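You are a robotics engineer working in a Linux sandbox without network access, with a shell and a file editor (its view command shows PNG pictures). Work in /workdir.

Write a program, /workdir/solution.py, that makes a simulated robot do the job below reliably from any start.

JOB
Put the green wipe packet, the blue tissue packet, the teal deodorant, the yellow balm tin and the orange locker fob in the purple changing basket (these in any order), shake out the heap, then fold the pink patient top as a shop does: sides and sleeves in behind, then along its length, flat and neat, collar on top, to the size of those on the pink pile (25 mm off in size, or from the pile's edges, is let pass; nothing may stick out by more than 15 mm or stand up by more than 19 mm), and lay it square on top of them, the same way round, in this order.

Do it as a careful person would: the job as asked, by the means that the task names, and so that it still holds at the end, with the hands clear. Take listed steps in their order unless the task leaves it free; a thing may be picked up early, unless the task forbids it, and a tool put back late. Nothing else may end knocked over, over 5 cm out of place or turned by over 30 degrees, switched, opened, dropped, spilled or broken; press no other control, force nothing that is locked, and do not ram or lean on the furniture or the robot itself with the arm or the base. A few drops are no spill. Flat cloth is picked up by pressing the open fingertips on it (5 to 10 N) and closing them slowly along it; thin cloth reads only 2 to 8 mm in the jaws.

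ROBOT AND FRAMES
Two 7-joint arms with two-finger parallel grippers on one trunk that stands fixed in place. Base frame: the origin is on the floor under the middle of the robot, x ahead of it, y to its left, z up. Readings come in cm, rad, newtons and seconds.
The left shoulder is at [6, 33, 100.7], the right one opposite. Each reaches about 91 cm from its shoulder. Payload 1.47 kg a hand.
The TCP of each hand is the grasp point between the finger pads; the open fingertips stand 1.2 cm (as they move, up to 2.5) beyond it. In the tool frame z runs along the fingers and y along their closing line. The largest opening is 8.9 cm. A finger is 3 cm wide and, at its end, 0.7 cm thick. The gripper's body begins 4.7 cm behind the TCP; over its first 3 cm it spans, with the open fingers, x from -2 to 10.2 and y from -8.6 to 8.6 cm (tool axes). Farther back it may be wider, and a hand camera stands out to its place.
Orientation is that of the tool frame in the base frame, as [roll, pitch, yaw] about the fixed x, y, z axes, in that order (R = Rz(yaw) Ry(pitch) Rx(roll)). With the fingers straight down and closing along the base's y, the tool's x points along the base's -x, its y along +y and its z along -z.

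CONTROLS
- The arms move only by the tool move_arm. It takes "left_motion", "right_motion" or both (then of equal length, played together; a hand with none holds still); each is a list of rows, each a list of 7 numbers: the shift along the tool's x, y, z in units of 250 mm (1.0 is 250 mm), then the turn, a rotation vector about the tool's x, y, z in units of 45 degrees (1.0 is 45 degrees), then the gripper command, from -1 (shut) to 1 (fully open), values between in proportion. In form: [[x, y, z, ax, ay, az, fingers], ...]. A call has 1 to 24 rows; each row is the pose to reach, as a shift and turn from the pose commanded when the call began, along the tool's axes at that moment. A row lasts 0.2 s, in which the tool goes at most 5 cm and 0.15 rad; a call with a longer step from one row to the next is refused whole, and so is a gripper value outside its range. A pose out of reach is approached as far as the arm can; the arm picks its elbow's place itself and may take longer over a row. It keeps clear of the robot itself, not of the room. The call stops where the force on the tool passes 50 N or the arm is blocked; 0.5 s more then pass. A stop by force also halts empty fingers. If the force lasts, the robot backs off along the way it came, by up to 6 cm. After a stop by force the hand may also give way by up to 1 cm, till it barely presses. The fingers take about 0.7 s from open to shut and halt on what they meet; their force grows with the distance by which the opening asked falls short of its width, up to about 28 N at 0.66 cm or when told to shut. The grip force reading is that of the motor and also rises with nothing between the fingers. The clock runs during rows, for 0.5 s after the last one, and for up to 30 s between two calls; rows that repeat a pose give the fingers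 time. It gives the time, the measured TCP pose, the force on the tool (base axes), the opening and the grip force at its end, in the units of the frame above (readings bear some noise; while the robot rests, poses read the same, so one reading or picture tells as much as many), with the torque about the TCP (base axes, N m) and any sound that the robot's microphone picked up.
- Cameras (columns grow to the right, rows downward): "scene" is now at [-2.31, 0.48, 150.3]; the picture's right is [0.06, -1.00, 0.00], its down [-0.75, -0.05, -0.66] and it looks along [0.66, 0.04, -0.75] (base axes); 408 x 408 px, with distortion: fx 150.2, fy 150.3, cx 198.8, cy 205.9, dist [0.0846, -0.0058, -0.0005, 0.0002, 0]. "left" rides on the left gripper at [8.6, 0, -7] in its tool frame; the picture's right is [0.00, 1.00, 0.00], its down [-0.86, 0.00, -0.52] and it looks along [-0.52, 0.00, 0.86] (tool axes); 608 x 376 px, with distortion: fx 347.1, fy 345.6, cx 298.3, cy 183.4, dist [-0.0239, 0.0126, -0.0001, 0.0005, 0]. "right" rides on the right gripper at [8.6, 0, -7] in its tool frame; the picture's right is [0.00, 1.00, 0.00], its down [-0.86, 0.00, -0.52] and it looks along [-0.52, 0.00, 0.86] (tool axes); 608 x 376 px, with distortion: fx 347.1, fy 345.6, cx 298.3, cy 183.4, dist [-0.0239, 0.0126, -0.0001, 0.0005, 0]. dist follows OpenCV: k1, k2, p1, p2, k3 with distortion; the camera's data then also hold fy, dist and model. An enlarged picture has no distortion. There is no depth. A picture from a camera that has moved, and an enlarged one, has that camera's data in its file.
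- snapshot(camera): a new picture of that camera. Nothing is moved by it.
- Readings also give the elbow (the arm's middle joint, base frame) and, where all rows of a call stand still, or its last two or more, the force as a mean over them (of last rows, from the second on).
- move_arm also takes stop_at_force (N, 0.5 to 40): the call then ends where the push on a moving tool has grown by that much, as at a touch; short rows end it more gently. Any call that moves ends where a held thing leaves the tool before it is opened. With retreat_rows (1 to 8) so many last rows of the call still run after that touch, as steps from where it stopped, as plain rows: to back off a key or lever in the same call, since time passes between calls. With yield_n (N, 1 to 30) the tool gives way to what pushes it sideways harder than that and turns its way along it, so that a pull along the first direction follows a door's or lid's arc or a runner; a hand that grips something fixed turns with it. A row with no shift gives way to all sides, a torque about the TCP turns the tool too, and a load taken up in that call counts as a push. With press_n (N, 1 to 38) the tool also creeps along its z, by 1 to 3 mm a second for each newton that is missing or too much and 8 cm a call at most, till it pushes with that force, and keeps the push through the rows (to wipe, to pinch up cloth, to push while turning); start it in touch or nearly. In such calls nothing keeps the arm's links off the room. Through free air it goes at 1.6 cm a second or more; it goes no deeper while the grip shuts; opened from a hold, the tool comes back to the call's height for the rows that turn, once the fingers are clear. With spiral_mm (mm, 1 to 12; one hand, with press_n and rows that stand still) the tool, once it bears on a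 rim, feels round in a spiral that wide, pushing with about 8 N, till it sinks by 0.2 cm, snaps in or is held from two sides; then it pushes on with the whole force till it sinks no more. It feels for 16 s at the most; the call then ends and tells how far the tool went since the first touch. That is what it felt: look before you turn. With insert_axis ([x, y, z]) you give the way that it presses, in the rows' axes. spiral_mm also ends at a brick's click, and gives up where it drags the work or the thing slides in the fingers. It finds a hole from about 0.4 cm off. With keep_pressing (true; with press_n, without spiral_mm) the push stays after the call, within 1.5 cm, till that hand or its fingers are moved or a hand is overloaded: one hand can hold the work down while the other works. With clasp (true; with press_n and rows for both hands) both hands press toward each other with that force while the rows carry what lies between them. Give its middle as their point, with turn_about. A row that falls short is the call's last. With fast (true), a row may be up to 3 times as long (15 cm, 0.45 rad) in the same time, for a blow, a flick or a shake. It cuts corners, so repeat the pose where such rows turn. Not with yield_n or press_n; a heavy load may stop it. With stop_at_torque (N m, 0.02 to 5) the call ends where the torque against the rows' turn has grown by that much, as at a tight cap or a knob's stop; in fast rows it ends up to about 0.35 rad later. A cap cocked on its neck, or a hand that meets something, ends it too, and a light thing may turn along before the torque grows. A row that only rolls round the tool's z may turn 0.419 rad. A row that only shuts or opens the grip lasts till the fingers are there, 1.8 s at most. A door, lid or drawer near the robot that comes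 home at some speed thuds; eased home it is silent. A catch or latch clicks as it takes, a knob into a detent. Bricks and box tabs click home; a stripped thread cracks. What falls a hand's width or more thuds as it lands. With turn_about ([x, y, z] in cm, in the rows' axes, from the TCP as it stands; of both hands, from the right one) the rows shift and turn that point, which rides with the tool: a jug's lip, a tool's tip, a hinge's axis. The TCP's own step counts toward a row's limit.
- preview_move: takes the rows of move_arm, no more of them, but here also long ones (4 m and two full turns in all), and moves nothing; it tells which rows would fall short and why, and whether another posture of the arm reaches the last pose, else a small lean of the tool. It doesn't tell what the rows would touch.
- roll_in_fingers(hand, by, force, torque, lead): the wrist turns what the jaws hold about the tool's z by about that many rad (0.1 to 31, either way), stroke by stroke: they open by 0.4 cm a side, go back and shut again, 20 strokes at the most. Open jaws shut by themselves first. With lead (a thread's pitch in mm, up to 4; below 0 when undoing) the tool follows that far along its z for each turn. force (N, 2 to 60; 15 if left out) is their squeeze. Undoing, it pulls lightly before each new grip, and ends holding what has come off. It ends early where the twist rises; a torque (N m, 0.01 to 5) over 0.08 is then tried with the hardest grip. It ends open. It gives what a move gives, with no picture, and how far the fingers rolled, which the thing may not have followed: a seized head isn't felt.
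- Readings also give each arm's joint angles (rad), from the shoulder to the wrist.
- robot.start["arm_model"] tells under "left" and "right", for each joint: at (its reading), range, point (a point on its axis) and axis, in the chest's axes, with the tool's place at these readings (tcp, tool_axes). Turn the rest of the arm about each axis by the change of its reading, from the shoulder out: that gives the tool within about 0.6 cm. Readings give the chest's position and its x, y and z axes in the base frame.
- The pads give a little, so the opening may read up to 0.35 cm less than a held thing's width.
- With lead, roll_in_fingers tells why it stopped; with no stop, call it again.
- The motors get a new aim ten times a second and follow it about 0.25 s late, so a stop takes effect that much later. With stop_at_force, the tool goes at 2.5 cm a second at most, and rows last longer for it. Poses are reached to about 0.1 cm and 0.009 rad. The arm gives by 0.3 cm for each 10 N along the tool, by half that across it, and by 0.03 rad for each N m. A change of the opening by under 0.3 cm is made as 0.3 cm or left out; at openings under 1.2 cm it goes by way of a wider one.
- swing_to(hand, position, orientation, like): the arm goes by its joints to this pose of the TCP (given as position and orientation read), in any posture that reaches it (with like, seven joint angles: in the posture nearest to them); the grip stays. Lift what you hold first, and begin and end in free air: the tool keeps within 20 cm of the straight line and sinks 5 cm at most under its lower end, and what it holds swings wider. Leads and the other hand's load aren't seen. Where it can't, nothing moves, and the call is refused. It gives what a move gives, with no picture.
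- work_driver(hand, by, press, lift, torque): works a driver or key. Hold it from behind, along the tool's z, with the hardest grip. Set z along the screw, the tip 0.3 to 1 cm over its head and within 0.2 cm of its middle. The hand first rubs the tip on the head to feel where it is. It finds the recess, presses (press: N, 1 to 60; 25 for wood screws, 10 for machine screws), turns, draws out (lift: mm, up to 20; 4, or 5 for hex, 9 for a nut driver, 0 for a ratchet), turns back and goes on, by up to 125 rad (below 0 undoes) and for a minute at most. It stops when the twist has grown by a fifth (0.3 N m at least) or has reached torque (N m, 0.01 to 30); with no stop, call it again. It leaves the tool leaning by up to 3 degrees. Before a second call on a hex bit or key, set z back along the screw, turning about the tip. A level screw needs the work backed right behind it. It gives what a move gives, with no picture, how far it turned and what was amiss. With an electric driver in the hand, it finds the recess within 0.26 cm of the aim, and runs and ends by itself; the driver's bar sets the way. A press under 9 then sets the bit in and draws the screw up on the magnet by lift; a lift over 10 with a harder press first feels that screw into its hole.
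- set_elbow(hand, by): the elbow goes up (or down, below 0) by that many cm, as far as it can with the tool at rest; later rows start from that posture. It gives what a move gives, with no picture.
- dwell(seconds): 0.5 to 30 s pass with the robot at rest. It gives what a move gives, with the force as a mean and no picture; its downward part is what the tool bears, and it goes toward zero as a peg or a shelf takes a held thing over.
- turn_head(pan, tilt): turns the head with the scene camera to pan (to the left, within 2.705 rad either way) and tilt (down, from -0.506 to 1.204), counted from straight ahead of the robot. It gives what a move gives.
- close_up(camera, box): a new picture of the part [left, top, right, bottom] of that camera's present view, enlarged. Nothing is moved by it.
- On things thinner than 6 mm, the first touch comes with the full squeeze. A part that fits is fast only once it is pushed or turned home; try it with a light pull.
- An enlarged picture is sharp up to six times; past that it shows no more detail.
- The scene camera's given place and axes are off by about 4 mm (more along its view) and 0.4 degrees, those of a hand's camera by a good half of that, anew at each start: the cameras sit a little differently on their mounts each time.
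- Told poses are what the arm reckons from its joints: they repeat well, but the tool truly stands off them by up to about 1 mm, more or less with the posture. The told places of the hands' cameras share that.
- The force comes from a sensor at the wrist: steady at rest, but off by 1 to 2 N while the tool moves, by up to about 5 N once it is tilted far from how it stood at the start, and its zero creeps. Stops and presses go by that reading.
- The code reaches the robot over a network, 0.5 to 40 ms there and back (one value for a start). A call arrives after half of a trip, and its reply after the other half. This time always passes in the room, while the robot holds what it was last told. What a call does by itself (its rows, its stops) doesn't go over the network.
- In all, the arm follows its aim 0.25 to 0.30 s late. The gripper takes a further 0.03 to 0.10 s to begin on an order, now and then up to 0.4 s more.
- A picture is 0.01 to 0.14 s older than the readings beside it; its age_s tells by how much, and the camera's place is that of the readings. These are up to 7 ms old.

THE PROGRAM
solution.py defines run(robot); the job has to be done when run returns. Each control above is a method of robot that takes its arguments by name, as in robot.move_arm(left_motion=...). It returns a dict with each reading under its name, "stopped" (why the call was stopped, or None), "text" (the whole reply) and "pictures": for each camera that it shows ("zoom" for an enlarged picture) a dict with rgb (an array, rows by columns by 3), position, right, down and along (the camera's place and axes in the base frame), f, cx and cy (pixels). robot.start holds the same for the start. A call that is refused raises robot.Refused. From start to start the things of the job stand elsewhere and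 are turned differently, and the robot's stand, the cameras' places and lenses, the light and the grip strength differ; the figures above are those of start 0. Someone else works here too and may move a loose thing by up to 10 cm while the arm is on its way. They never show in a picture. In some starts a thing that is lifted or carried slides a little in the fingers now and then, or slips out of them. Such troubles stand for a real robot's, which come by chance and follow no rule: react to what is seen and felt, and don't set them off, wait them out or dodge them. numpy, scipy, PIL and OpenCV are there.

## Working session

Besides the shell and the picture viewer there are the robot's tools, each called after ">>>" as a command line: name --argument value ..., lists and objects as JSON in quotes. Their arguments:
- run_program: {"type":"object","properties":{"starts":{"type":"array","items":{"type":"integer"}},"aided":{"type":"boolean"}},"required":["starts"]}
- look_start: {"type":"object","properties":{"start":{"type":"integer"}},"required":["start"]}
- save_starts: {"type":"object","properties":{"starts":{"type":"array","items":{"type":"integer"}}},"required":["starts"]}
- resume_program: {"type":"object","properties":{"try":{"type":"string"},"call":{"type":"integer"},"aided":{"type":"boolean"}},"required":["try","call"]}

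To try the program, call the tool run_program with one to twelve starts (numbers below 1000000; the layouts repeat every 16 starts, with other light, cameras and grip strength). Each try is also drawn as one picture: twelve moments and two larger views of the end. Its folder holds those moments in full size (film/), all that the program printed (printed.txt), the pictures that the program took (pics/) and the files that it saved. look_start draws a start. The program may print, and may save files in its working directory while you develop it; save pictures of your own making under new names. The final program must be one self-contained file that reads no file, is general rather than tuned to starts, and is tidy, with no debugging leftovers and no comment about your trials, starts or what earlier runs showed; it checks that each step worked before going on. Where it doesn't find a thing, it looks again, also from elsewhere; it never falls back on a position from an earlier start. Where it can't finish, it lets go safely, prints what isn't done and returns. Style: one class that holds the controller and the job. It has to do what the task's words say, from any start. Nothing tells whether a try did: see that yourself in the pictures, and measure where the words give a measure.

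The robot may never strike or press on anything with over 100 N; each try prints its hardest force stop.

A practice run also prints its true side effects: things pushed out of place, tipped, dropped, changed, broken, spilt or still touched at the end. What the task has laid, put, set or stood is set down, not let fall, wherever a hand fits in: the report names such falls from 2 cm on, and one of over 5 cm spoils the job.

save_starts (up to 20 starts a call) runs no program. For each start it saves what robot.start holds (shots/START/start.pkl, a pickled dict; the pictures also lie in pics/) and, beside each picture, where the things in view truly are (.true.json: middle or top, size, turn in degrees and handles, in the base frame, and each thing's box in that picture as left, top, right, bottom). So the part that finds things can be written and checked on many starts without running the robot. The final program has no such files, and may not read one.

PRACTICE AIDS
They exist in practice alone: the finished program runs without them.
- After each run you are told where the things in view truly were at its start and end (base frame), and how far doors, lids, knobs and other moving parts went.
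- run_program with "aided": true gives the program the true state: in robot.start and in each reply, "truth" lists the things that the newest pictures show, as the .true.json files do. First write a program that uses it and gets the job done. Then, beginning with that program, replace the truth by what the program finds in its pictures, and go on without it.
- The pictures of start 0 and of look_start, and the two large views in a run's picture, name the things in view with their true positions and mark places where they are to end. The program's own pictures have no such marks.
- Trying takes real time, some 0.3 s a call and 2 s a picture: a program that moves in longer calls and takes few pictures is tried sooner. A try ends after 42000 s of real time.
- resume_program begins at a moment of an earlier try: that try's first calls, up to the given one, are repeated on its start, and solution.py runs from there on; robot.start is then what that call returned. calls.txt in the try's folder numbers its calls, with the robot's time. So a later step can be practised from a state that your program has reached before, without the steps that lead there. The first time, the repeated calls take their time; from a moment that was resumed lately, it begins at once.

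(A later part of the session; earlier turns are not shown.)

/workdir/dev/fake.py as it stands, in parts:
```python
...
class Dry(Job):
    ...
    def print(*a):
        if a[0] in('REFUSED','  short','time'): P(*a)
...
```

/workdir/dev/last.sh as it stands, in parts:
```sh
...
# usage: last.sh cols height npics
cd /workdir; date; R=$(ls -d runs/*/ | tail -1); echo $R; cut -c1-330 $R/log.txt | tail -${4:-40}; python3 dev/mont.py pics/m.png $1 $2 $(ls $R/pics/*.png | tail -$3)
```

```bash
cd /workdir; ls runs/016_start204/pics | grep png | tr '\n' ' '; cat dev/mont.py; sed -n '/== lay_out/,/== take_crease/p' runs/016_start204/log.txt | cut -c1-330 | head -90
```

```text
000_left.png 000_right.png 000_scene.png 005_scene.png 006_zoom.png 007_zoom.png 009_right.png 013_left.png 015_left.png 017_left.png 020_left.png 031_left.png 033_left.png 035_left.png 046_left.png 049_left.png 051_left.png 062_left.png 065_left.png 067_left.png 078_left.png 081_left.png 083_left.png 095_zoom.png 105_zoom.png 107_zoom.png 118_zoom.png 120_zoom.png 133_zoom.png 139_zoom.png 150_zoom.png 157_zoom.png 166_zoom.png 171_zoom.png 176_right.png 186_left.png 198_zoom.png 204_left.png 227_zoom.png 230_zoom.png 232_zoom.png 237_left.png 238_zoom.png 256_zoom.png 259_zoom.png 267_zoom.png 269_zoom.png 278_zoom.png 280_zoom.png 292_zoom.png 299_zoom.png import sys, cv2, numpy as np, glob, os
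# usage: mont.py out cols height files...
out, cols, H = sys.argv[1], int(sys.argv[2]), int(sys.argv[3])
ims=[]
for f in sys.argv[4:]:
    im=cv2.imread(f); im=cv2.resize(im,(int(im.shape[1]*H/im.shape[0]),H),interpolation=cv2.INTER_CUBIC if im.shape[0]<H else cv2.INTER_AREA)
    cv2.putText(im,os.path.basename(f)[:-4],(3,14),0,0.45,(0,255,255),1); ims.append(im)
rows=[np.hstack(ims[i:i+cols]) for i in range(0,len(ims),cols)]
W=max(r.shape[1] for r in rows)
cv2.imwrite(out,np.vstack([np.pad(r,((0,0),(0,W-r.shape[1]),(0,0))) for r in rows]))
== lay_out after call 136 t 248.7 STATE {'pile': ([74.53471802783461, -28.95794597762199], -0.18839240730786044), 'basket': ([66.11393803361028, 52.368580136023205], -0.4169157742587859), 'jaws': {'left': 0.0, 'right': 0.0}, 'fold': {}, 'head': [0.004186544079474647, -0.004272127421756306, 0.00924648253484135]}
#137 3901s move_arm TRUTH {'corners': [[59.9, 33.4, 138.3], [62.0, -5.3, 138.4], [66.9, -2.8, 137.3], [74.4, 32.7, 95.7]], 'top_z': 143.4, 'own_corners': [[62.2, -4.5, 139.3], [64.0, 32.2, 138.7], [66.8, 31.9, 97.0], [60.4, -0.6, 92.2]], 'lies_open': 0.1, 'neck': [64.9, 23.1, 83.3]} t 250.5 late 0.1 | l [ 62.3  33.1 141.5] F [ 0
#138 3958s move_arm TRUTH {'corners': [[106.3, 42.3, 75.9], [59.2, 33.4, 84.8], [60.5, -5.8, 82.7], [102.9, -1.7, 76.4]], 'top_z': 87.0, 'own_corners': [[61.7, -5.2, 84.6], [63.0, 32.3, 83.0], [103.3, 32.1, 74.5], [104.0, 0.5, 76.0]], 'lies_open': 0.56, 'neck': [112.0, 21.9, 74.2]} t 254.3 late 0.7 | l [62.9 33.1 86.5] F [ 0.3 -
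#139 3988s move_arm TRUTH {'corners': [[99.2, 39.1, 76.0], [46.9, 28.9, 80.1], [50.0, -10.4, 78.7], [98.2, -6.9, 74.9]], 'top_z': 82.4, 'own_corners': [[50.7, -9.2, 80.4], [50.8, 28.5, 78.2], [96.8, 28.6, 74.5], [95.3, -1.4, 76.2]], 'lies_open': 0.64, 'neck': [106.4, 18.6, 74.2]} t 255.8 late 0.0 | l [51.9 29.3 81.6] F [ 0.8 -1.
#140 3989s close_up TRUTH {'corners': [[99.2, 39.1, 76.0], [46.9, 28.9, 80.1], [50.0, -10.4, 78.7], [98.2, -6.9, 74.9]], 'top_z': 82.3, 'own_corners': [[50.7, -9.2, 80.4], [50.8, 28.5, 78.2], [96.8, 28.6, 74.5], [95.3, -1.4, 76.2]], 'lies_open': 0.64, 'neck': [106.4, 18.6, 74.2]}
laid out 107.19999999999982 2106.08
== take_side after call 140 t 255.8 STATE {'pile': ([74.53471802783461, -28.95794597762199], -0.18839240730786044), 'basket': ([66.11393803361028, 52.368580136023205], -0.4169157742587859), 'jaws': {'left': 0.0, 'right': 0.0}, 'fold': {}, 'head': [0.004186544079474647, -0.004272127421756306, 0.00924648253484135]}
#141 4022s move_arm TRUTH {'corners': [[99.2, 39.1, 76.0], [45.1, 28.6, 76.5], [51.3, -10.1, 78.1], [98.2, -6.9, 74.9]], 'top_z': 82.3, 'own_corners': [[51.5, -10.1, 79.3], [50.8, 28.7, 78.0], [96.8, 28.6, 74.5], [95.3, -1.4, 76.2]], 'lies_open': 0.66, 'neck': [106.4, 18.6, 74.2]} t 257.8 late 1.3 | r [51.8 -8.1 81.5] F [ 0.3  0
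#142 4038s move_arm TRUTH {'corners': [[99.2, 39.1, 76.0], [45.1, 28.6, 76.5], [51.5, -10.0, 78.2], [98.2, -6.9, 74.9]], 'top_z': 82.3, 'own_corners': [[51.8, -10.0, 79.4], [50.8, 28.7, 78.0], [96.8, 28.6, 74.5], [95.3, -1.4, 76.2]], 'lies_open': 0.66, 'neck': [106.4, 18.6, 74.2]} t 258.8 late 0.1 | r [49.8 -9.3 90.1] F [-0.2  0
#143 4052s move_arm TRUTH {'corners': [[99.2, 39.1, 76.0], [45.3, 26.7, 74.0], [50.7, -9.3, 76.3], [98.2, -6.9, 74.9]], 'top_z': 80.3, 'own_corners': [[51.9, -9.5, 79.6], [50.6, 25.0, 76.0], [96.8, 28.6, 74.5], [95.3, -1.4, 76.2]], 'lies_open': 0.66, 'neck': [106.4, 18.6, 74.2]} t 259.6 late 0.1 | l [51.9 25.4 79.5] F [ 0.5  0.3
#144 4068s move_arm TRUTH {'corners': [[99.2, 39.1, 76.0], [45.3, 26.7, 74.1], [50.4, -9.1, 76.2], [98.2, -6.9, 74.9]], 'top_z': 80.3, 'own_corners': [[50.8, -8.9, 79.6], [50.6, 25.0, 76.0], [96.8, 28.6, 74.5], [95.3, -1.4, 76.2]], 'lies_open': 0.66, 'neck': [106.4, 18.6, 74.2]} t 260.6 late 0.1 | r [53.8 -2.8 95.5] F [ 0.3  0.4
#145 4070s snapshot TRUTH {'corners': [[99.2, 39.1, 76.0], [45.3, 26.7, 74.1], [50.4, -9.1, 76.2], [98.2, -6.9, 74.9]], 'top_z': 80.3, 'own_corners': [[50.8, -8.9, 79.6], [50.6, 25.0, 76.0], [96.8, 28.6, 74.5], [95.3, -1.4, 76.2]], 'lies_open': 0.66, 'neck': [106.4, 18.6, 74.2]}
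#146 4109s move_arm TRUTH {'corners': [[99.2, 39.1, 76.0], [45.3, 26.7, 74.1], [50.1, -9.0, 74.8], [98.2, -6.9, 74.9]], 'top_z': 80.3, 'own_corners': [[51.2, -7.6, 77.0], [50.6, 24.9, 76.0], [96.8, 28.6, 74.5], [95.3, -1.4, 76.2]], 'lies_open': 0.66, 'neck': [106.4, 18.6, 74.2]} t 262.8 late 0.1 | r [51.9 -3.1 76.9] F [ 0.1 -0.3
#147 4209s move_arm TRUTH {'corners': [[99.2, 39.0, 76.0], [45.3, 26.4, 74.0], [49.9, -6.7, 75.6], [98.2, -6.9, 74.9]], 'top_z': 80.3, 'own_corners': [[51.7, -4.9, 76.6], [50.7, 24.8, 76.0], [96.8, 28.6, 74.5], [95.3, -1.4, 76.2]], 'lies_open': 0.65, 'neck': [106.4, 18.6, 74.2]} t 267.6 late 1.7 | r [51.9 -2.9 77.2] F [0.3 1.5 7
#148 4227s move_arm TRUTH {'corners': [[100.7, 37.8, 74.8], [45.3, 26.4, 74.0], [49.9, -7.2, 75.6], [98.2, -6.9, 74.9]], 'top_z': 80.3, 'own_corners': [[51.4, -5.2, 77.6], [50.7, 24.8, 76.0], [96.8, 28.6, 74.5], [95.3, -1.4, 76.2]], 'lies_open': 0.65, 'neck': [106.4, 18.6, 74.2]} t 268.3 late -0.0 | r [51.7 -3.1 78.2] F [0.2 0.4
pinch right [52. -3.] 0.67
#149 4285s move_arm TRUTH {'corners': [[77.3, 37.6, 75.6], [19.7, 30.6, 78.3], [26.2, 0.9, 80.4], [72.4, -7.7, 75.2]], 'top_z': 84.3, 'own_corners': [[27.7, 1.9, 83.2], [25.2, 31.6, 77.9], [71.3, 28.8, 74.5], [69.9, -1.9, 76.1]], 'lies_open': 0.68, 'neck': [82.6, 17.6, 74.2]} t 271.1 late 0.1 | l [28.1 33.4 79.7] F [ 0.9 -0.6  0
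#150 4305s move_arm TRUTH {'corners': [[47.2, 34.4, 73.3], [24.6, 3.0, 81.1], [72.4, -7.6, 75.2], [76.8, 37.0, 75.6]], 'top_z': 84.3, 'own_corners': [[27.8, 1.9, 83.2], [41.2, 13.9, 48.8], [70.5, 29.0, 74.5], [69.9, -1.9, 76.1]], 'lies_open': 0.54, 'neck': [82.1, 18.0, 74.4]} t 272.1 late 0.3 | l [28.1 33.4 79.7] F [0.4 0.1 0.2]
#151 4326s move_arm TRUTH {'corners': [[47.1, 34.5, 73.3], [24.6, 3.0, 81.1], [72.4, -7.6, 75.2], [76.8, 37.0, 75.6]], 'top_z': 84.3, 'own_corners': [[27.8, 1.9, 83.2], [32.2, 21.1, 47.9], [70.5, 29.0, 74.5], [69.9, -1.9, 76.1]], 'lies_open': 0.56, 'neck': [82.1, 18.0, 74.4]} t 273.1 late 0.1 | l [30.9 34.4 88. ] F [ 0.3  0.5 -0
#152 4369s move_arm TRUTH {'corners': [[47.1, 34.5, 73.3], [24.6, 3.0, 81.1], [72.4, -7.6, 75.2], [76.8, 37.0, 75.6]], 'top_z': 84.3, 'own_corners': [[27.8, 1.9, 83.2], [31.1, 21.9, 48.1], [70.5, 29.0, 74.5], [69.9, -1.9, 76.1]], 'lies_open': 0.57, 'neck': [82.1, 18.0, 74.4]} t 275.2 late 0.8 | l [ 42.   39.9 101.6] F [0.5 0.3 0
#153 4411s move_arm TRUTH {'corners': [[47.1, 34.5, 73.3], [24.6, 3.0, 81.0], [72.4, -7.6, 75.2], [76.8, 37.0, 75.6]], 'top_z': 84.3, 'own_corners': [[27.8, 1.9, 83.2], [31.3, 21.8, 48.1], [70.5, 29.0, 74.5], [69.9, -1.9, 76.1]], 'lies_open': 0.57, 'neck': [82.1, 18.0, 74.4]} t 277.5 late 0.2 | l [ 73.1  17.9 101.4] F [ 0.2  0.1
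#154 4413s snapshot TRUTH {'corners': [[47.1, 34.5, 73.3], [24.6, 3.0, 81.0], [72.4, -7.6, 75.2], [76.8, 37.0, 75.6]], 'top_z': 84.3, 'own_corners': [[27.8, 1.9, 83.2], [31.3, 21.8, 48.1], [70.5, 29.0, 74.5], [69.9, -1.9, 76.1]], 'lies_open': 0.57, 'neck': [82.1, 18.0, 74.4]}
collar [80.2 20.5] 6.0 0.44612148 17.836972268858762 [79.6  4. ]
#155 4484s move_arm TRUTH {'corners': [[47.1, 34.5, 73.3], [24.6, 3.0, 81.0], [72.6, -7.4, 75.1], [76.8, 37.0, 75.6]], 'top_z': 84.3, 'own_corners': [[27.8, 1.9, 83.2], [31.3, 21.8, 48.1], [70.5, 29.0, 74.5], [69.8, -1.8, 76.1]], 'lies_open': 0.57, 'neck': [82.0, 18.0, 74.4]} t 281.3 late 1.9 | l [77.3  4.  77.1] F [-0.1  0.2 -0
#156 4667s move_arm TRUTH {'corners': [[47.1, 34.2, 73.3], [24.6, 3.0, 81.1], [74.2, -5.3, 75.4], [76.9, 34.9, 75.9]], 'top_z': 84.3, 'own_corners': [[27.7, 1.9, 83.2], [31.2, 21.7, 48.0], [70.2, 27.5, 74.5], [69.9, -0.5, 76.2]], 'lies_open': 0.55, 'neck': [81.8, 15.7, 74.3]} t 290.7 late 6.3 | l [77.5  3.8 77.2] F [0.  0.1 7. ]
#157 4692s move_arm TRUTH {'corners': [[74.9, 36.9, 75.5], [31.2, 21.7, 48.0], [26.2, 0.9, 80.4], [74.1, -5.2, 75.4]], 'top_z': 84.3, 'own_corners': [[27.8, 1.9, 83.2], [31.2, 21.7, 48.0], [70.2, 27.3, 74.5], [69.8, -0.2, 76.0]], 'lies_open': 0.55, 'neck': [81.3, 15.3, 74.4]} t 292.0 late 0.6 | l [77.3  4.  77.8] F [-0.1  0.1 -0
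pinch left [77.4  4. ] 0.41
== turn_side after call 157 t 292.0 STATE {'pile': ([74.53471802783461, -28.95794597762199], -0.18839240730786044), 'basket': ([66.11393803361028, 52.368580136023205], -0.4169157742587859), 'jaws': {'left': 0.0, 'right': 0.0}, 'fold': {}, 'head': [0.004186544079474647, -0.004272127421756306, 0.00924648253484135]}
#158 4776s move_arm TRUTH {'corners': [[72.7, 33.5, 105.2], [62.4, -26.9, 87.2], [75.1, -26.0, 124.0], [74.7, 31.5, 105.4]], 'top_z': 126.4, 'own_corners': [[73.6, -23.9, 126.4], [62.4, -26.9, 87.2], [69.5, 22.0, 76.3], [75.9, 17.7, 107.3]], 'lies_open': 0.14, 'neck': [72.0, 31.2, 112.8]} t 297.3 late 0.8 | l [ 70.7  27.4 125.3]
#159 4786s move_arm TRUTH {'corners': [[70.9, 34.0, 105.0], [65.9, -29.4, 86.5], [76.1, -25.9, 124.4], [75.5, 29.5, 118.3]], 'top_z': 126.3, 'own_corners': [[73.5, -24.7, 126.3], [65.9, -29.4, 86.5], [69.6, 21.7, 76.4], [75.8, 17.5, 107.5]], 'lies_open': 0.14, 'neck': [71.4, 31.6, 112.6]} t 298.1 late 0.1 | l [ 70.7  28.1 125.4]
stretch 52.6 -0.4
#160 4807s move_arm TRUTH {'corners': [[72.0, 34.3, 104.9], [65.7, -29.5, 86.3], [76.2, -26.7, 124.4], [73.9, 32.2, 105.1]], 'top_z': 126.3, 'own_corners': [[73.5, -25.5, 126.3], [65.7, -29.5, 86.3], [69.5, 21.7, 76.4], [75.6, 16.9, 108.0]], 'lies_open': 0.13, 'neck': [71.8, 32.1, 112.5]} t 299.7 late 0.9 | l [ 70.7  28.8 125.4]
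stretch 54.0 0.2
#161 4817s move_arm TRUTH {'corners': [[72.3, 34.6, 104.8], [66.7, -29.8, 86.1], [75.1, -28.2, 124.1], [75.4, 31.1, 118.2]], 'top_z': 126.3, 'own_corners': [[73.2, -26.2, 126.3], [66.7, -29.8, 86.1], [69.7, 21.9, 76.4], [75.8, 16.5, 108.6]], 'lies_open': 0.12, 'neck': [71.7, 32.7, 112.5]} t 300.4 late -0.0 | l [ 70.7  29.5 125.4
stretch 55.4 0.8
#162 4827s move_arm TRUTH {'corners': [[72.6, 34.6, 104.6], [67.3, -29.9, 87.2], [75.2, -28.9, 124.2], [75.4, 31.8, 118.1]], 'top_z': 126.4, 'own_corners': [[73.2, -26.9, 126.4], [67.5, -30.1, 86.0], [69.9, 21.5, 76.4], [75.6, 16.1, 109.0]], 'lies_open': 0.11, 'neck': [71.8, 33.0, 112.3]} t 301.2 late 0.1 | l [ 70.7  30.2 125.3]
stretch 56.8 2.3
#163 4836s move_arm TRUTH {'corners': [[72.2, 34.6, 104.6], [66.6, -29.8, 86.1], [75.2, -28.5, 124.0], [75.4, 31.4, 118.1]], 'top_z': 126.3, 'own_corners': [[73.4, -26.4, 126.3], [66.6, -29.8, 86.1], [69.6, 21.6, 76.3], [75.1, 16.3, 108.6]], 'lies_open': 0.12, 'neck': [71.6, 32.8, 112.3]} t 302.0 late 0.1 | l [ 70.7  29.7 125.3]
#164 4875s move_arm TRUTH {'corners': [[72.2, 34.7, 104.6], [72.2, 34.7, 104.6], [66.9, -30.2, 86.0], [76.2, -27.2, 124.0]], 'top_z': 126.2, 'own_corners': [[73.8, -26.3, 126.2], [66.9, -30.2, 86.0], [70.4, 21.9, 76.2], [74.9, 16.6, 108.0]], 'lies_open': 0.11, 'neck': [71.9, 32.7, 112.3]} t 305.2 late 0.1 | l [ 70.7  29.7 125.4]
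#165 4876s close_up TRUTH {'corners': [[72.2, 34.7, 104.6], [72.2, 34.7, 104.6], [66.9, -30.2, 86.0], [76.2, -27.2, 124.0]], 'top_z': 126.2, 'own_corners': [[73.8, -26.3, 126.2], [66.9, -30.2, 86.0], [70.4, 21.9, 76.2], [74.9, 16.6, 108.0]], 'lies_open': 0.11, 'neck': [71.9, 32.8, 112.3]}
outline 55.8 [28 28 28 28 27 38 39 39 39 39 39 39 38 44 46 47 48 50 47 42 34]
== turn_over after call 165 t 305.2 STATE {'pile': ([74.53471802783461, -28.95794597762199], -0.18839240730786044), 'basket': ([66.11393803361028, 52.368580136023205], -0.4169157742587859), 'jaws': {'left': 0.0, 'right': 0.0}, 'fold': {'left': 27.887679026170638, 'right': -27.887679026170638}, 'head': [0.004186544079474647, -0.0
#166 4954s move_arm TRUTH {'corners': [[76.5, 32.1, 74.4], [44.5, 38.7, 75.1], [42.4, -24.7, 79.7], [76.4, -24.8, 79.7]], 'top_z': 82.3, 'own_corners': [[44.7, -21.6, 81.4], [74.7, -24.4, 78.5], [68.5, 25.7, 74.1], [56.5, 20.9, 76.3]], 'lies_open': 0.64, 'neck': [51.3, 37.8, 74.6]} t 310.2 late 0.1 | l [42.7 34.5 81.9] F [ 0.6 -
#167 4977s move_arm TRUTH {'corners': [[66.6, 33.1, 75.1], [47.0, 34.7, 73.5], [42.4, -24.9, 79.7], [76.4, -24.7, 79.7]], 'top_z': 82.1, 'own_corners': [[44.7, -21.6, 81.4], [74.6, -24.3, 78.5], [63.0, 24.9, 74.1], [50.3, 4.2, 43.6]], 'lies_open': 0.52, 'neck': [46.6, 30.5, 66.7]} t 311.4 late 0.5 | l [42.7 34.5 82. ] F [0.4 0.2
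#168 4993s move_arm TRUTH {'corners': [[66.5, 33.1, 75.1], [47.0, 34.6, 73.3], [42.4, -24.9, 79.7], [76.4, -24.7, 79.7]], 'top_z': 82.1, 'own_corners': [[44.7, -21.6, 81.4], [74.6, -24.3, 78.5], [63.0, 24.9, 74.1], [44.7, 2.4, 40.9]], 'lies_open': 0.52, 'neck': [47.5, 30.4, 66.5]} t 312.3 late 0.0 | l [42.7 34.5 91. ] F [0.2 0. 
#169 5041s move_arm TRUTH {'corners': [[66.5, 33.1, 75.1], [47.0, 34.6, 73.4], [42.4, -24.8, 79.7], [76.4, -24.7, 79.7]], 'top_z': 82.1, 'own_corners': [[44.7, -21.6, 81.4], [74.6, -24.3, 78.5], [63.0, 24.9, 74.1], [44.5, 2.4, 40.8]], 'lies_open': 0.53, 'neck': [47.2, 30.4, 66.5]} t 315.3 late 0.1 | l [ 61.9  28.9 101.4] F [0.4 
#170 5043s snapshot TRUTH {'corners': [[66.5, 33.1, 75.1], [47.0, 34.6, 73.4], [42.4, -24.8, 79.7], [76.4, -24.7, 79.7]], 'top_z': 82.1, 'own_corners': [[44.7, -21.6, 81.4], [74.6, -24.3, 78.5], [63.0, 24.9, 74.1], [44.5, 2.4, 40.8]], 'lies_open': 0.53, 'neck': [47.2, 30.4, 66.5]}
turn over {'left': array([43. , 34.5]), 'right': array([ 43. , -21.3])} [68.1 29.6]
#171 5104s move_arm TRUTH {'corners': [[66.5, 33.0, 74.7], [47.0, 34.7, 73.4], [42.4, -24.8, 79.7], [76.4, -24.7, 79.7]], 'top_z': 82.1, 'own_corners': [[44.7, -21.6, 81.4], [74.6, -24.3, 78.5], [62.9, 25.0, 74.1], [44.5, 2.4, 40.8]], 'lies_open': 0.52, 'neck': [47.2, 30.4, 66.5]} t 318.7 late 0.1 | l [67.9 29.7 76.7] F [0.9 0.1
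#172 5287s move_arm TRUTH {'corners': [[68.8, 32.5, 75.1], [47.7, 33.8, 73.9], [42.4, -24.8, 79.7], [76.3, -24.7, 79.7]], 'top_z': 82.1, 'own_corners': [[44.7, -21.6, 81.4], [74.6, -24.3, 78.5], [64.1, 25.8, 74.1], [43.8, 4.8, 42.2]], 'lies_open': 0.54, 'neck': [47.4, 31.6, 69.0]} t 327.7 late 5.9 | l [68.  29.7 76.7] F [-0.6  0
#173 5314s move_arm TRUTH {'corners': [[67.8, 33.3, 75.5], [47.7, 33.8, 74.0], [42.4, -24.8, 79.7], [76.3, -24.7, 79.7]], 'top_z': 82.1, 'own_corners': [[44.8, -21.6, 81.4], [74.6, -24.3, 78.5], [64.1, 26.0, 74.3], [43.7, 4.8, 42.3]], 'lies_open': 0.54, 'neck': [47.4, 31.7, 69.1]} t 329.0 late 0.6 | l [67.8 29.7 77.8] F [-0.2 -0
pinch left [68.1 29.6] 0.48
#174 5338s move_arm TRUTH {'corners': [[45.6, 34.1, 62.3], [41.1, -25.3, 59.2], [75.4, -24.2, 79.8], [68.0, 33.2, 75.5]], 'top_z': 80.0, 'own_corners': [[46.0, -25.9, 58.1], [73.8, -23.9, 78.5], [64.1, 26.1, 74.1], [47.1, 13.5, 38.3]], 'lies_open': 0.5, 'neck': [47.4, 34.6, 69.8]} t 330.2 late 0.5 | r [ 43.  -21.5  82.2] F [-0.1
#175 5360s move_arm TRUTH {'corners': [[68.0, 33.2, 75.5], [45.5, 34.1, 62.3], [44.6, -25.4, 58.2], [75.4, -24.2, 79.8]], 'top_z': 80.0, 'own_corners': [[49.6, -26.2, 58.1], [73.8, -23.9, 78.5], [64.1, 26.1, 74.1], [46.4, 13.6, 38.3]], 'lies_open': 0.49, 'neck': [47.4, 34.6, 69.8]} t 331.3 late 0.2 | r [ 43.  -21.5  91.3] F [0. 
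#176 5379s move_arm TRUTH {'corners': [[68.0, 33.2, 75.5], [45.4, 34.1, 62.3], [44.1, -25.5, 58.3], [75.4, -24.2, 79.8]], 'top_z': 80.0, 'own_corners': [[49.1, -26.2, 58.0], [73.8, -23.9, 78.5], [64.1, 26.1, 74.1], [46.8, 13.5, 38.3]], 'lies_open': 0.49, 'neck': [47.3, 34.6, 69.8]} t 332.3 late 0.1 | r [ 43.  -21.5  99.2] F [-0.
#177 5425s move_arm TRUTH {'corners': [[68.0, 33.3, 75.5], [45.5, 34.1, 62.3], [44.3, -25.5, 58.3], [75.4, -24.2, 79.8]], 'top_z': 80.0, 'own_corners': [[49.3, -26.2, 58.0], [73.8, -23.9, 78.5], [64.1, 26.2, 74.1], [46.6, 13.6, 38.3]], 'lies_open': 0.49, 'neck': [47.4, 34.6, 69.8]} t 334.6 late 0.2 | r [ 68.1 -26.3  81.2] F [-0.
#178 5620s move_arm TRUTH {'corners': [[68.0, 33.3, 75.5], [45.5, 34.1, 62.3], [47.8, -29.8, 71.6], [75.4, -24.2, 79.8]], 'top_z': 80.2, 'own_corners': [[50.4, -27.1, 60.0], [74.0, -23.9, 78.5], [64.1, 26.2, 74.1], [46.6, 13.5, 38.3]], 'lies_open': 0.5, 'neck': [47.4, 34.6, 69.8]} t 344.0 late 6.3 | r [ 68.2 -26.3  81. ] F [-1.8
#179 5637s move_arm TRUTH {'corners': [[68.0, 33.3, 75.5], [45.5, 34.1, 62.3], [47.9, -29.7, 71.3], [75.5, -24.2, 79.8]], 'top_z': 80.1, 'own_corners': [[50.3, -27.0, 59.6], [74.0, -23.9, 78.5], [64.1, 26.2, 74.1], [46.6, 13.6, 38.3]], 'lies_open': 0.49, 'neck': [47.4, 34.6, 69.8]} t 344.7 late -0.0 | r [ 68.  -26.3  82. ] F [-0
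pinch right [ 68.1 -26.2] 0.0
#180 5662s move_arm TRUTH {'corners': [[68.0, 33.3, 75.5], [45.5, 34.1, 62.3], [47.9, -29.7, 71.3], [75.5, -24.2, 79.8]], 'top_z': 80.1, 'own_corners': [[50.3, -27.0, 59.6], [74.0, -23.9, 78.5], [64.1, 26.2, 74.1], [46.6, 13.6, 38.3]], 'lies_open': 0.49, 'neck': [47.4, 34.6, 69.8]} t 345.9 late 0.5 | r [ 68.  -26.3  82. ] F [-0.
#181 5686s move_arm TRUTH {'corners': [[68.0, 33.3, 75.5], [45.5, 34.1, 62.3], [47.9, -29.7, 71.3], [75.5, -24.2, 79.8]], 'top_z': 80.1, 'own_corners': [[50.4, -27.0, 59.6], [74.0, -23.9, 78.5], [64.1, 26.2, 74.1], [46.6, 13.6, 38.3]], 'lies_open': 0.49, 'neck': [47.4, 34.6, 69.8]} t 347.0 late 0.2 | r [ 68.  -26.4  91. ] F [-0.
#182 5714s move_arm TRUTH {'corners': [[68.0, 33.3, 75.5], [45.5, 34.1, 62.3], [47.9, -29.7, 71.3], [75.5, -24.2, 79.8]], 'top_z': 80.1, 'own_corners': [[50.4, -27.0, 59.6], [74.0, -23.9, 78.5], [64.1, 26.2, 74.1], [46.6, 13.6, 38.3]], 'lies_open': 0.49, 'neck': [47.4, 34.6, 69.8]} t 348.4 late 0.3 | r [ 68.  -24.8  81. ] F [-0.
#183 5803s move_arm TRUTH {'corners': [[68.0, 33.3, 75.5], [45.5, 34.1, 62.3], [47.8, -30.6, 71.8], [72.9, -24.6, 78.5]], 'top_z': 81.1, 'own_corners': [[50.9, -27.8, 61.8], [71.7, -24.2, 78.5], [64.1, 26.2, 74.1], [46.5, 13.4, 38.3]], 'lies_open': 0.49, 'neck': [47.4, 34.6, 69.8]} t 352.3 late 0.8 | r [ 68.2 -24.8  81.1] F [0.7
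#184 5820s move_arm TRUTH {'corners': [[68.0, 33.3, 75.5], [45.5, 34.1, 62.3], [47.8, -30.6, 71.8], [72.9, -24.6, 79.8]], 'top_z': 81.9, 'own_corners': [[50.9, -27.8, 61.8], [71.7, -24.2, 78.5], [64.1, 26.2, 74.1], [46.5, 13.4, 38.3]], 'lies_open': 0.49, 'neck': [47.4, 34.6, 69.8]} t 353.1 late 0.1 | r [ 68.  -24.8  81.9] F [-0.
pinch right [ 68.1 -24.7] 0.22
#185 5873s move_arm TRUTH {'corners': [[74.1, 46.0, 106.4], [58.5, 26.2, 75.0], [70.8, -16.7, 125.4], [81.8, -7.3, 89.8]], 'top_z': 125.8, 'own_corners': [[76.0, -12.5, 88.8], [74.4, -14.7, 115.4], [72.7, 37.1, 118.8], [59.4, 27.2, 75.1]], 'lies_open': 0.23, 'neck': [74.9, 43.0, 99.1]} t 356.0 late 0.2 | l [ 70.5  37.7 125.6] F 
#186 5885s move_arm TRUTH {'corners': [[73.0, 46.7, 106.3], [73.0, 46.7, 106.3], [70.9, -17.5, 125.4], [74.4, -16.6, 110.3]], 'top_z': 125.9, 'own_corners': [[75.4, -12.4, 88.8], [74.2, -15.2, 115.4], [72.5, 37.8, 118.7], [59.4, 27.2, 75.2]], 'lies_open': 0.21, 'neck': [73.8, 43.7, 99.0]} t 356.7 late -0.0 | l [ 70.5  38.3 125.6
stretch 56.0 0.1
#187 5896s move_arm TRUTH {'corners': [[72.5, 47.2, 106.3], [72.5, 47.2, 106.3], [70.8, -18.1, 125.4], [72.8, -18.4, 115.9]], 'top_z': 126.0, 'own_corners': [[72.6, -12.3, 88.9], [73.7, -15.7, 115.3], [72.5, 38.5, 118.8], [59.4, 27.2, 75.1]], 'lies_open': 0.19, 'neck': [73.2, 44.2, 99.0]} t 357.5 late 0.1 | l [ 70.5  39.  125.7]
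stretch 57.4 0.3
#188 5908s move_arm TRUTH {'corners': [[72.3, 47.6, 106.1], [72.3, 47.6, 106.1], [70.9, -18.8, 125.4], [73.2, -19.0, 115.9]], 'top_z': 126.0, 'own_corners': [[74.4, -12.3, 89.0], [73.9, -16.2, 115.4], [72.3, 39.2, 118.8], [59.5, 27.2, 75.1]], 'lies_open': 0.2, 'neck': [73.2, 44.4, 98.9]} t 358.3 late 0.1 | l [ 70.5  39.7 125.7] 
stretch 58.8 0.4
#189 5920s move_arm TRUTH {'corners': [[71.6, 47.8, 105.9], [71.6, 47.8, 105.9], [70.9, -19.6, 125.4], [73.2, -19.6, 115.9]], 'top_z': 126.0, 'own_corners': [[74.4, -12.5, 89.2], [73.7, -16.5, 115.5], [72.5, 39.8, 118.7], [59.7, 27.0, 75.1]], 'lies_open': 0.2, 'neck': [72.8, 44.7, 98.7]} t 359.1 late 0.1 | l [ 70.5  40.4 125.7] 
stretch 60.2 0.7
#190 5967s move_arm TRUTH {'corners': [[70.9, 47.8, 105.8], [70.9, 47.8, 105.8], [70.9, -19.5, 125.4], [72.7, -19.8, 118.8]], 'top_z': 125.9, 'own_corners': [[73.8, -14.6, 88.6], [73.5, -16.3, 115.7], [72.6, 40.0, 118.7], [62.6, 25.0, 75.0]], 'lies_open': 0.16, 'neck': [72.6, 44.9, 98.6]} t 362.2 late -0.0 | l [ 70.5  40.4 125.7
#191 5969s close_up TRUTH {'corners': [[70.9, 47.8, 105.8], [70.9, 47.8, 105.8], [70.9, -19.5, 125.4], [72.7, -19.8, 118.8]], 'top_z': 125.9, 'own_corners': [[73.8, -14.6, 88.6], [73.4, -16.3, 115.7], [72.6, 40.0, 118.7], [62.6, 25.0, 75.0]], 'lies_open': 0.16, 'neck': [72.6, 44.9, 98.6]}
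outline 60.2 [ 0 25 26 38 39 39 39 39 41 43 44 52 54 54 54 54 54 53 47 42 37]
== fold_sides after call 191 t 362.2 STATE {'pile': ([74.53471802783461, -28.95794597762199], -0.18839240730786044), 'basket': ([66.11393803361028, 52.368580136023205], -0.4169157742587859), 'jaws': {'left': 0.0, 'right': 0.0}, 'fold': {'left': 30.111259232969196, 'right': -30.111259232969196}, 'head': [0.004186544079474647, -0.
#192 6073s move_arm TRUTH {'corners': [[63.7, 30.2, 75.2], [56.7, 29.9, 74.8], [59.8, -35.1, 83.9], [81.2, -23.4, 78.5]], 'top_z': 100.2, 'own_corners': [[72.2, -29.3, 78.5], [61.8, -31.1, 89.7], [62.3, 25.0, 92.4], [64.4, 11.6, 74.1]], 'lies_open': 0.36, 'neck': [56.7, 29.9, 74.8]} t 368.2 late 0.9 | l [ 61.4  25.8 100. ] F [ 0
#193 6075s close_up TRUTH {'corners': [[63.7, 30.2, 75.2], [56.7, 29.9, 74.8], [59.8, -35.1, 83.9], [81.2, -23.4, 78.5]], 'top_z': 100.2, 'own_corners': [[72.2, -29.3, 78.5], [61.9, -31.1, 89.7], [62.3, 25.0, 92.4], [64.4, 11.6, 74.1]], 'lies_open': 0.36, 'neck': [56.7, 29.9, 74.8]}
#194 6135s move_arm TRUTH {'corners': [[79.4, 29.2, 75.1], [57.0, 29.7, 74.6], [62.7, -34.3, 78.5], [78.6, -34.8, 78.9]], 'top_z': 81.7, 'own_corners': [[72.4, -29.3, 78.5], [72.0, -31.2, 78.8], [76.4, 25.5, 74.3], [64.4, 11.5, 74.1]], 'lies_open': 0.43, 'neck': [57.0, 29.7, 74.6]} t 371.0 late 0.3 | l [78.3 25.9 77.7] F [ 0.7 -
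#195 6136s close_up TRUTH {'corners': [[79.4, 29.3, 75.1], [57.0, 29.7, 74.6], [62.7, -34.3, 78.5], [78.6, -34.8, 78.9]], 'top_z': 81.7, 'own_corners': [[72.4, -29.3, 78.5], [72.0, -31.2, 78.8], [76.4, 25.6, 74.4], [64.4, 11.5, 74.1]], 'lies_open': 0.43, 'neck': [57.0, 29.7, 74.6]}
#196 6167s move_arm TRUTH {'corners': [[79.1, 28.9, 75.5], [57.0, 29.7, 74.6], [62.7, -34.2, 78.5], [79.7, -33.2, 79.7]], 'top_z': 81.1, 'own_corners': [[72.4, -29.3, 78.5], [71.6, -30.7, 78.5], [76.2, 25.4, 74.3], [64.4, 11.5, 74.1]], 'lies_open': 0.43, 'neck': [57.0, 29.7, 74.6]} t 373.0 late 1.3 | l [78.4 26.  77.6] F [ 0.  -
#197 6187s move_arm TRUTH {'corners': [[79.2, 28.6, 75.9], [57.0, 29.7, 74.6], [62.7, -34.2, 78.5], [80.7, -33.2, 80.5]], 'top_z': 81.1, 'own_corners': [[72.4, -29.3, 78.5], [71.6, -30.7, 78.5], [76.3, 25.3, 74.6], [64.4, 11.5, 74.1]], 'lies_open': 0.44, 'neck': [57.0, 29.7, 74.6]} t 375.0 late 0.9 | l [76.9 26.  88.5] F [ 0.6  
== take_crease after call 197 t 375.0 STATE {'pile': ([74.53471802783461, -28.95794597762199], -0.18839240730786044), 'basket': ([66.11393803361028, 52.368580136023205], -0.4169157742587859), 'jaws': {'left': 3.0, 'right': 3.0}, 'fold': {'left': 30.111259232969196, 'right': -30.111259232969196}, 'head': [0.004186544079474647, -0
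```

```bash
cd /workdir/runs/016_start204/pics; python3 /workdir/dev/mont.py /tmp/a.png 4 380 133_zoom.png 150_zoom.png 166_zoom.png 171_zoom.png 198_zoom.png 227_zoom.png 232_zoom.png 238_zoom.png; python3 /workdir/dev/mont.py /tmp/b.png 2 376 176_right.png 186_left.png 204_left.png 237_left.png
```

```text
(no output)
```

View /tmp/a.png

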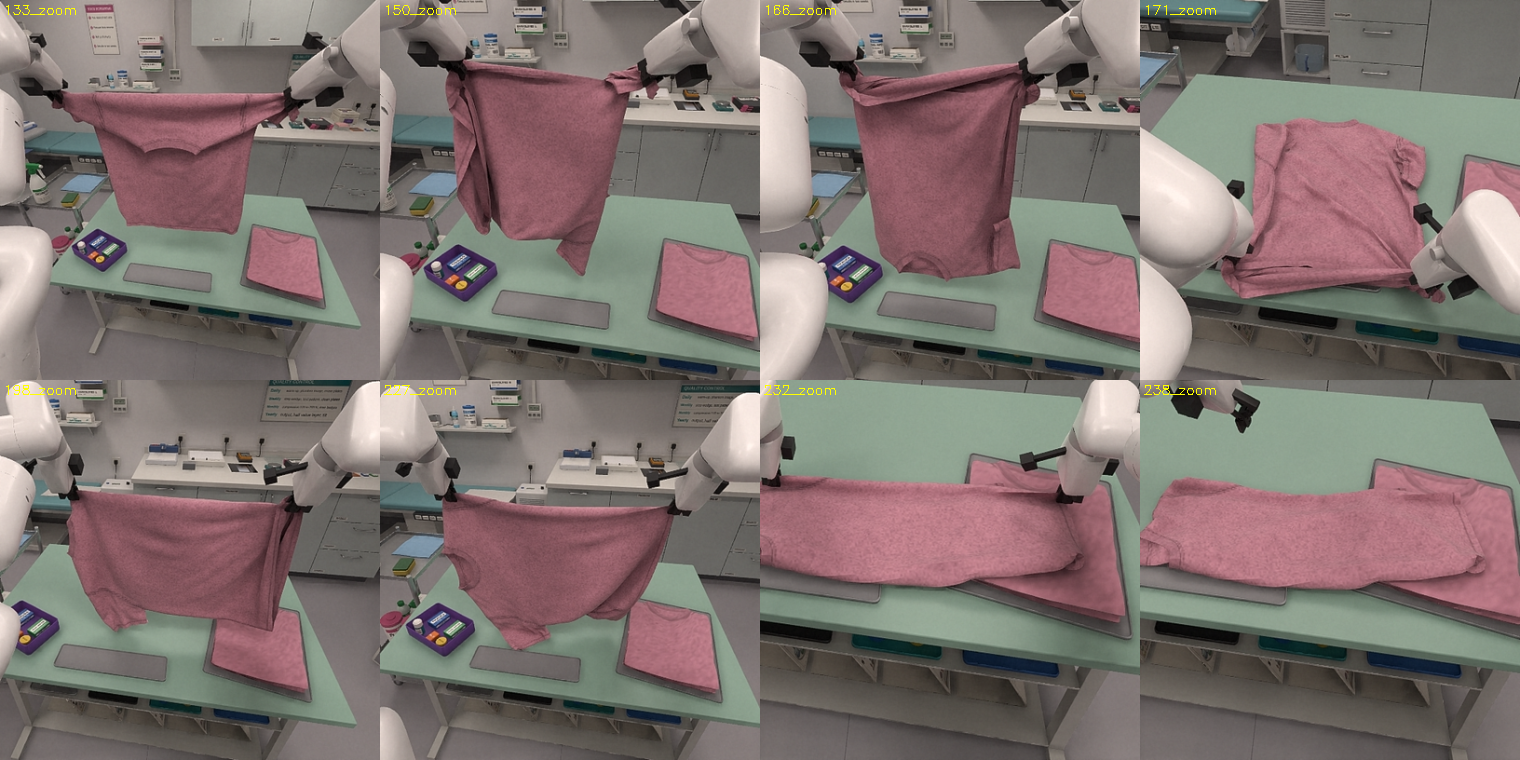

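View /tmp/b.png

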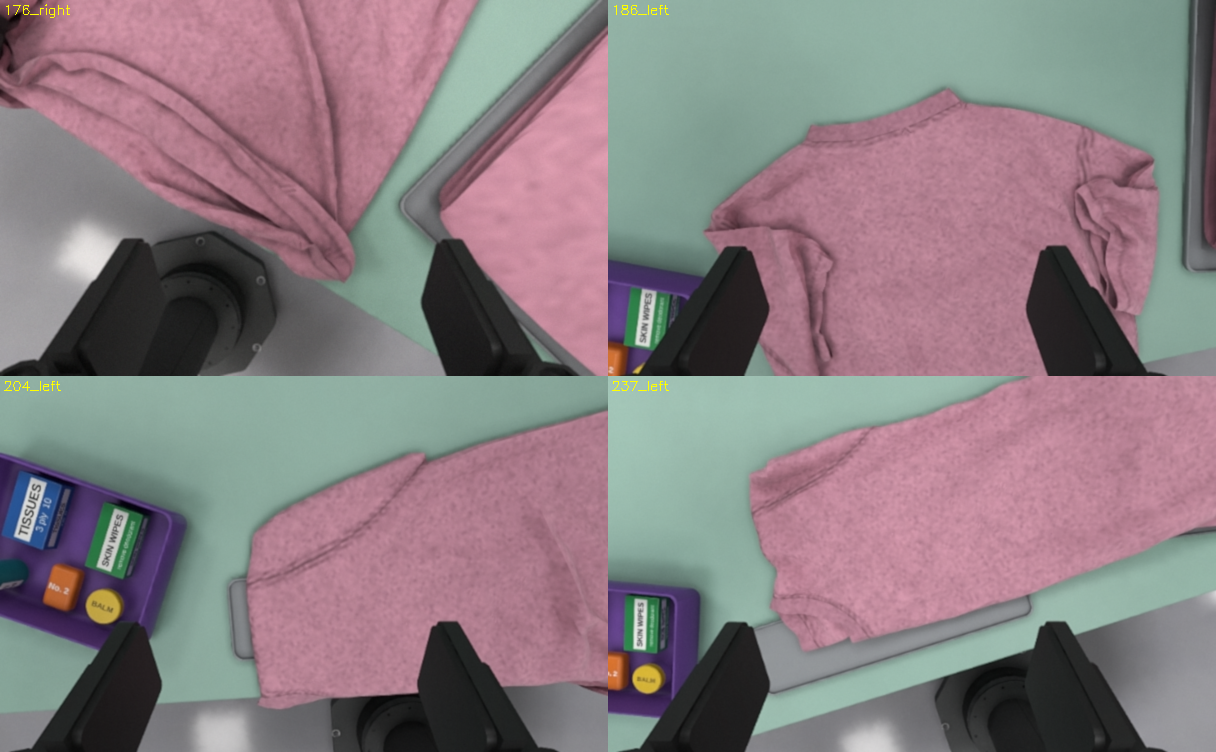

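```bash
mkdir -p /workdir/dev; cat > /workdir/dev/idx.py <<'EOF'
import re, glob, os, sys, ast, numpy as np
def index(run):
    """list of dicts for every log line; picture calls get 'file'"""
    files = sorted(f for f in glob.glob(run + '/pics/*.png') if not os.path.basename(f).startswith('000'))
    out = []; k = 0
    for l in open(run + '/log.txt'):
        l = l.rstrip('\n'); d = dict(line=l)
        m = re.match(r'#(\d+) (\d+)s (\w+)', l)
        if m:
            d.update(n=int(m[1]), real=int(m[2]), call=m[3])
            t = re.search(r"TRUTH (\{.*?\})", l)
            if t: d['truth'] = ast.literal_eval(t[1])
            for h in 'lr':
                p = re.search(r'\| %s \[(.*?)\] F \[(.*?)\] o ([\d.]+)' % h, l)
                if p: d[h] = np.array(p[1].split(), float); d[h + 'F'] = np.array(p[2].split(), float); d[h + 'o'] = float(p[3])
            t = re.search(r' t ([\d.]+) late', l)
            if t: d['t'] = float(t[1])
            if m[3] in ('snapshot', 'close_up') and k < len(files): d['file'] = files[k]; k += 1
        out.append(d)
    return out
def before(idx, prefix):
    res = []; last = None
    for d in idx:
        if 'file' in d: last = d
        if d['line'].startswith(prefix): res.append((last, d['line']))
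    return res
def montage(items, out, cols, H):
    import cv2
    ims = []
    for f, label in items:
        im = cv2.imread(f); im = cv2.resize(im, (int(im.shape[1] * H / im.shape[0]), H), interpolation=cv2.INTER_AREA)
        cv2.putText(im, label, (3, 13), 0, 0.42, (0, 255, 255), 1); ims.append(im)
    rows = [np.hstack(ims[i:i + cols]) for i in range(0, len(ims), cols)]
    W = max(r.shape[1] for r in rows)
    cv2.imwrite(out, np.vstack([np.pad(r, ((0, 0), (0, W - r.shape[1]), (0, 0))) for r in rows]))
EOF
cd /workdir/dev; python3 - <<'EOF'
from idx import *
items=[]
for s in range(201,212):
    for d,l in before(index(f'../runs/016_start{s}'),'outline'):
        items.append((d['file'], f"{s} #{d['n']} span {l.split()[1]}"))
print(len(items))
montage(items[:30],'/tmp/a.png',6,300); montage(items[30:],'/tmp/b.png',6,300)
EOF
```

```text
54
```

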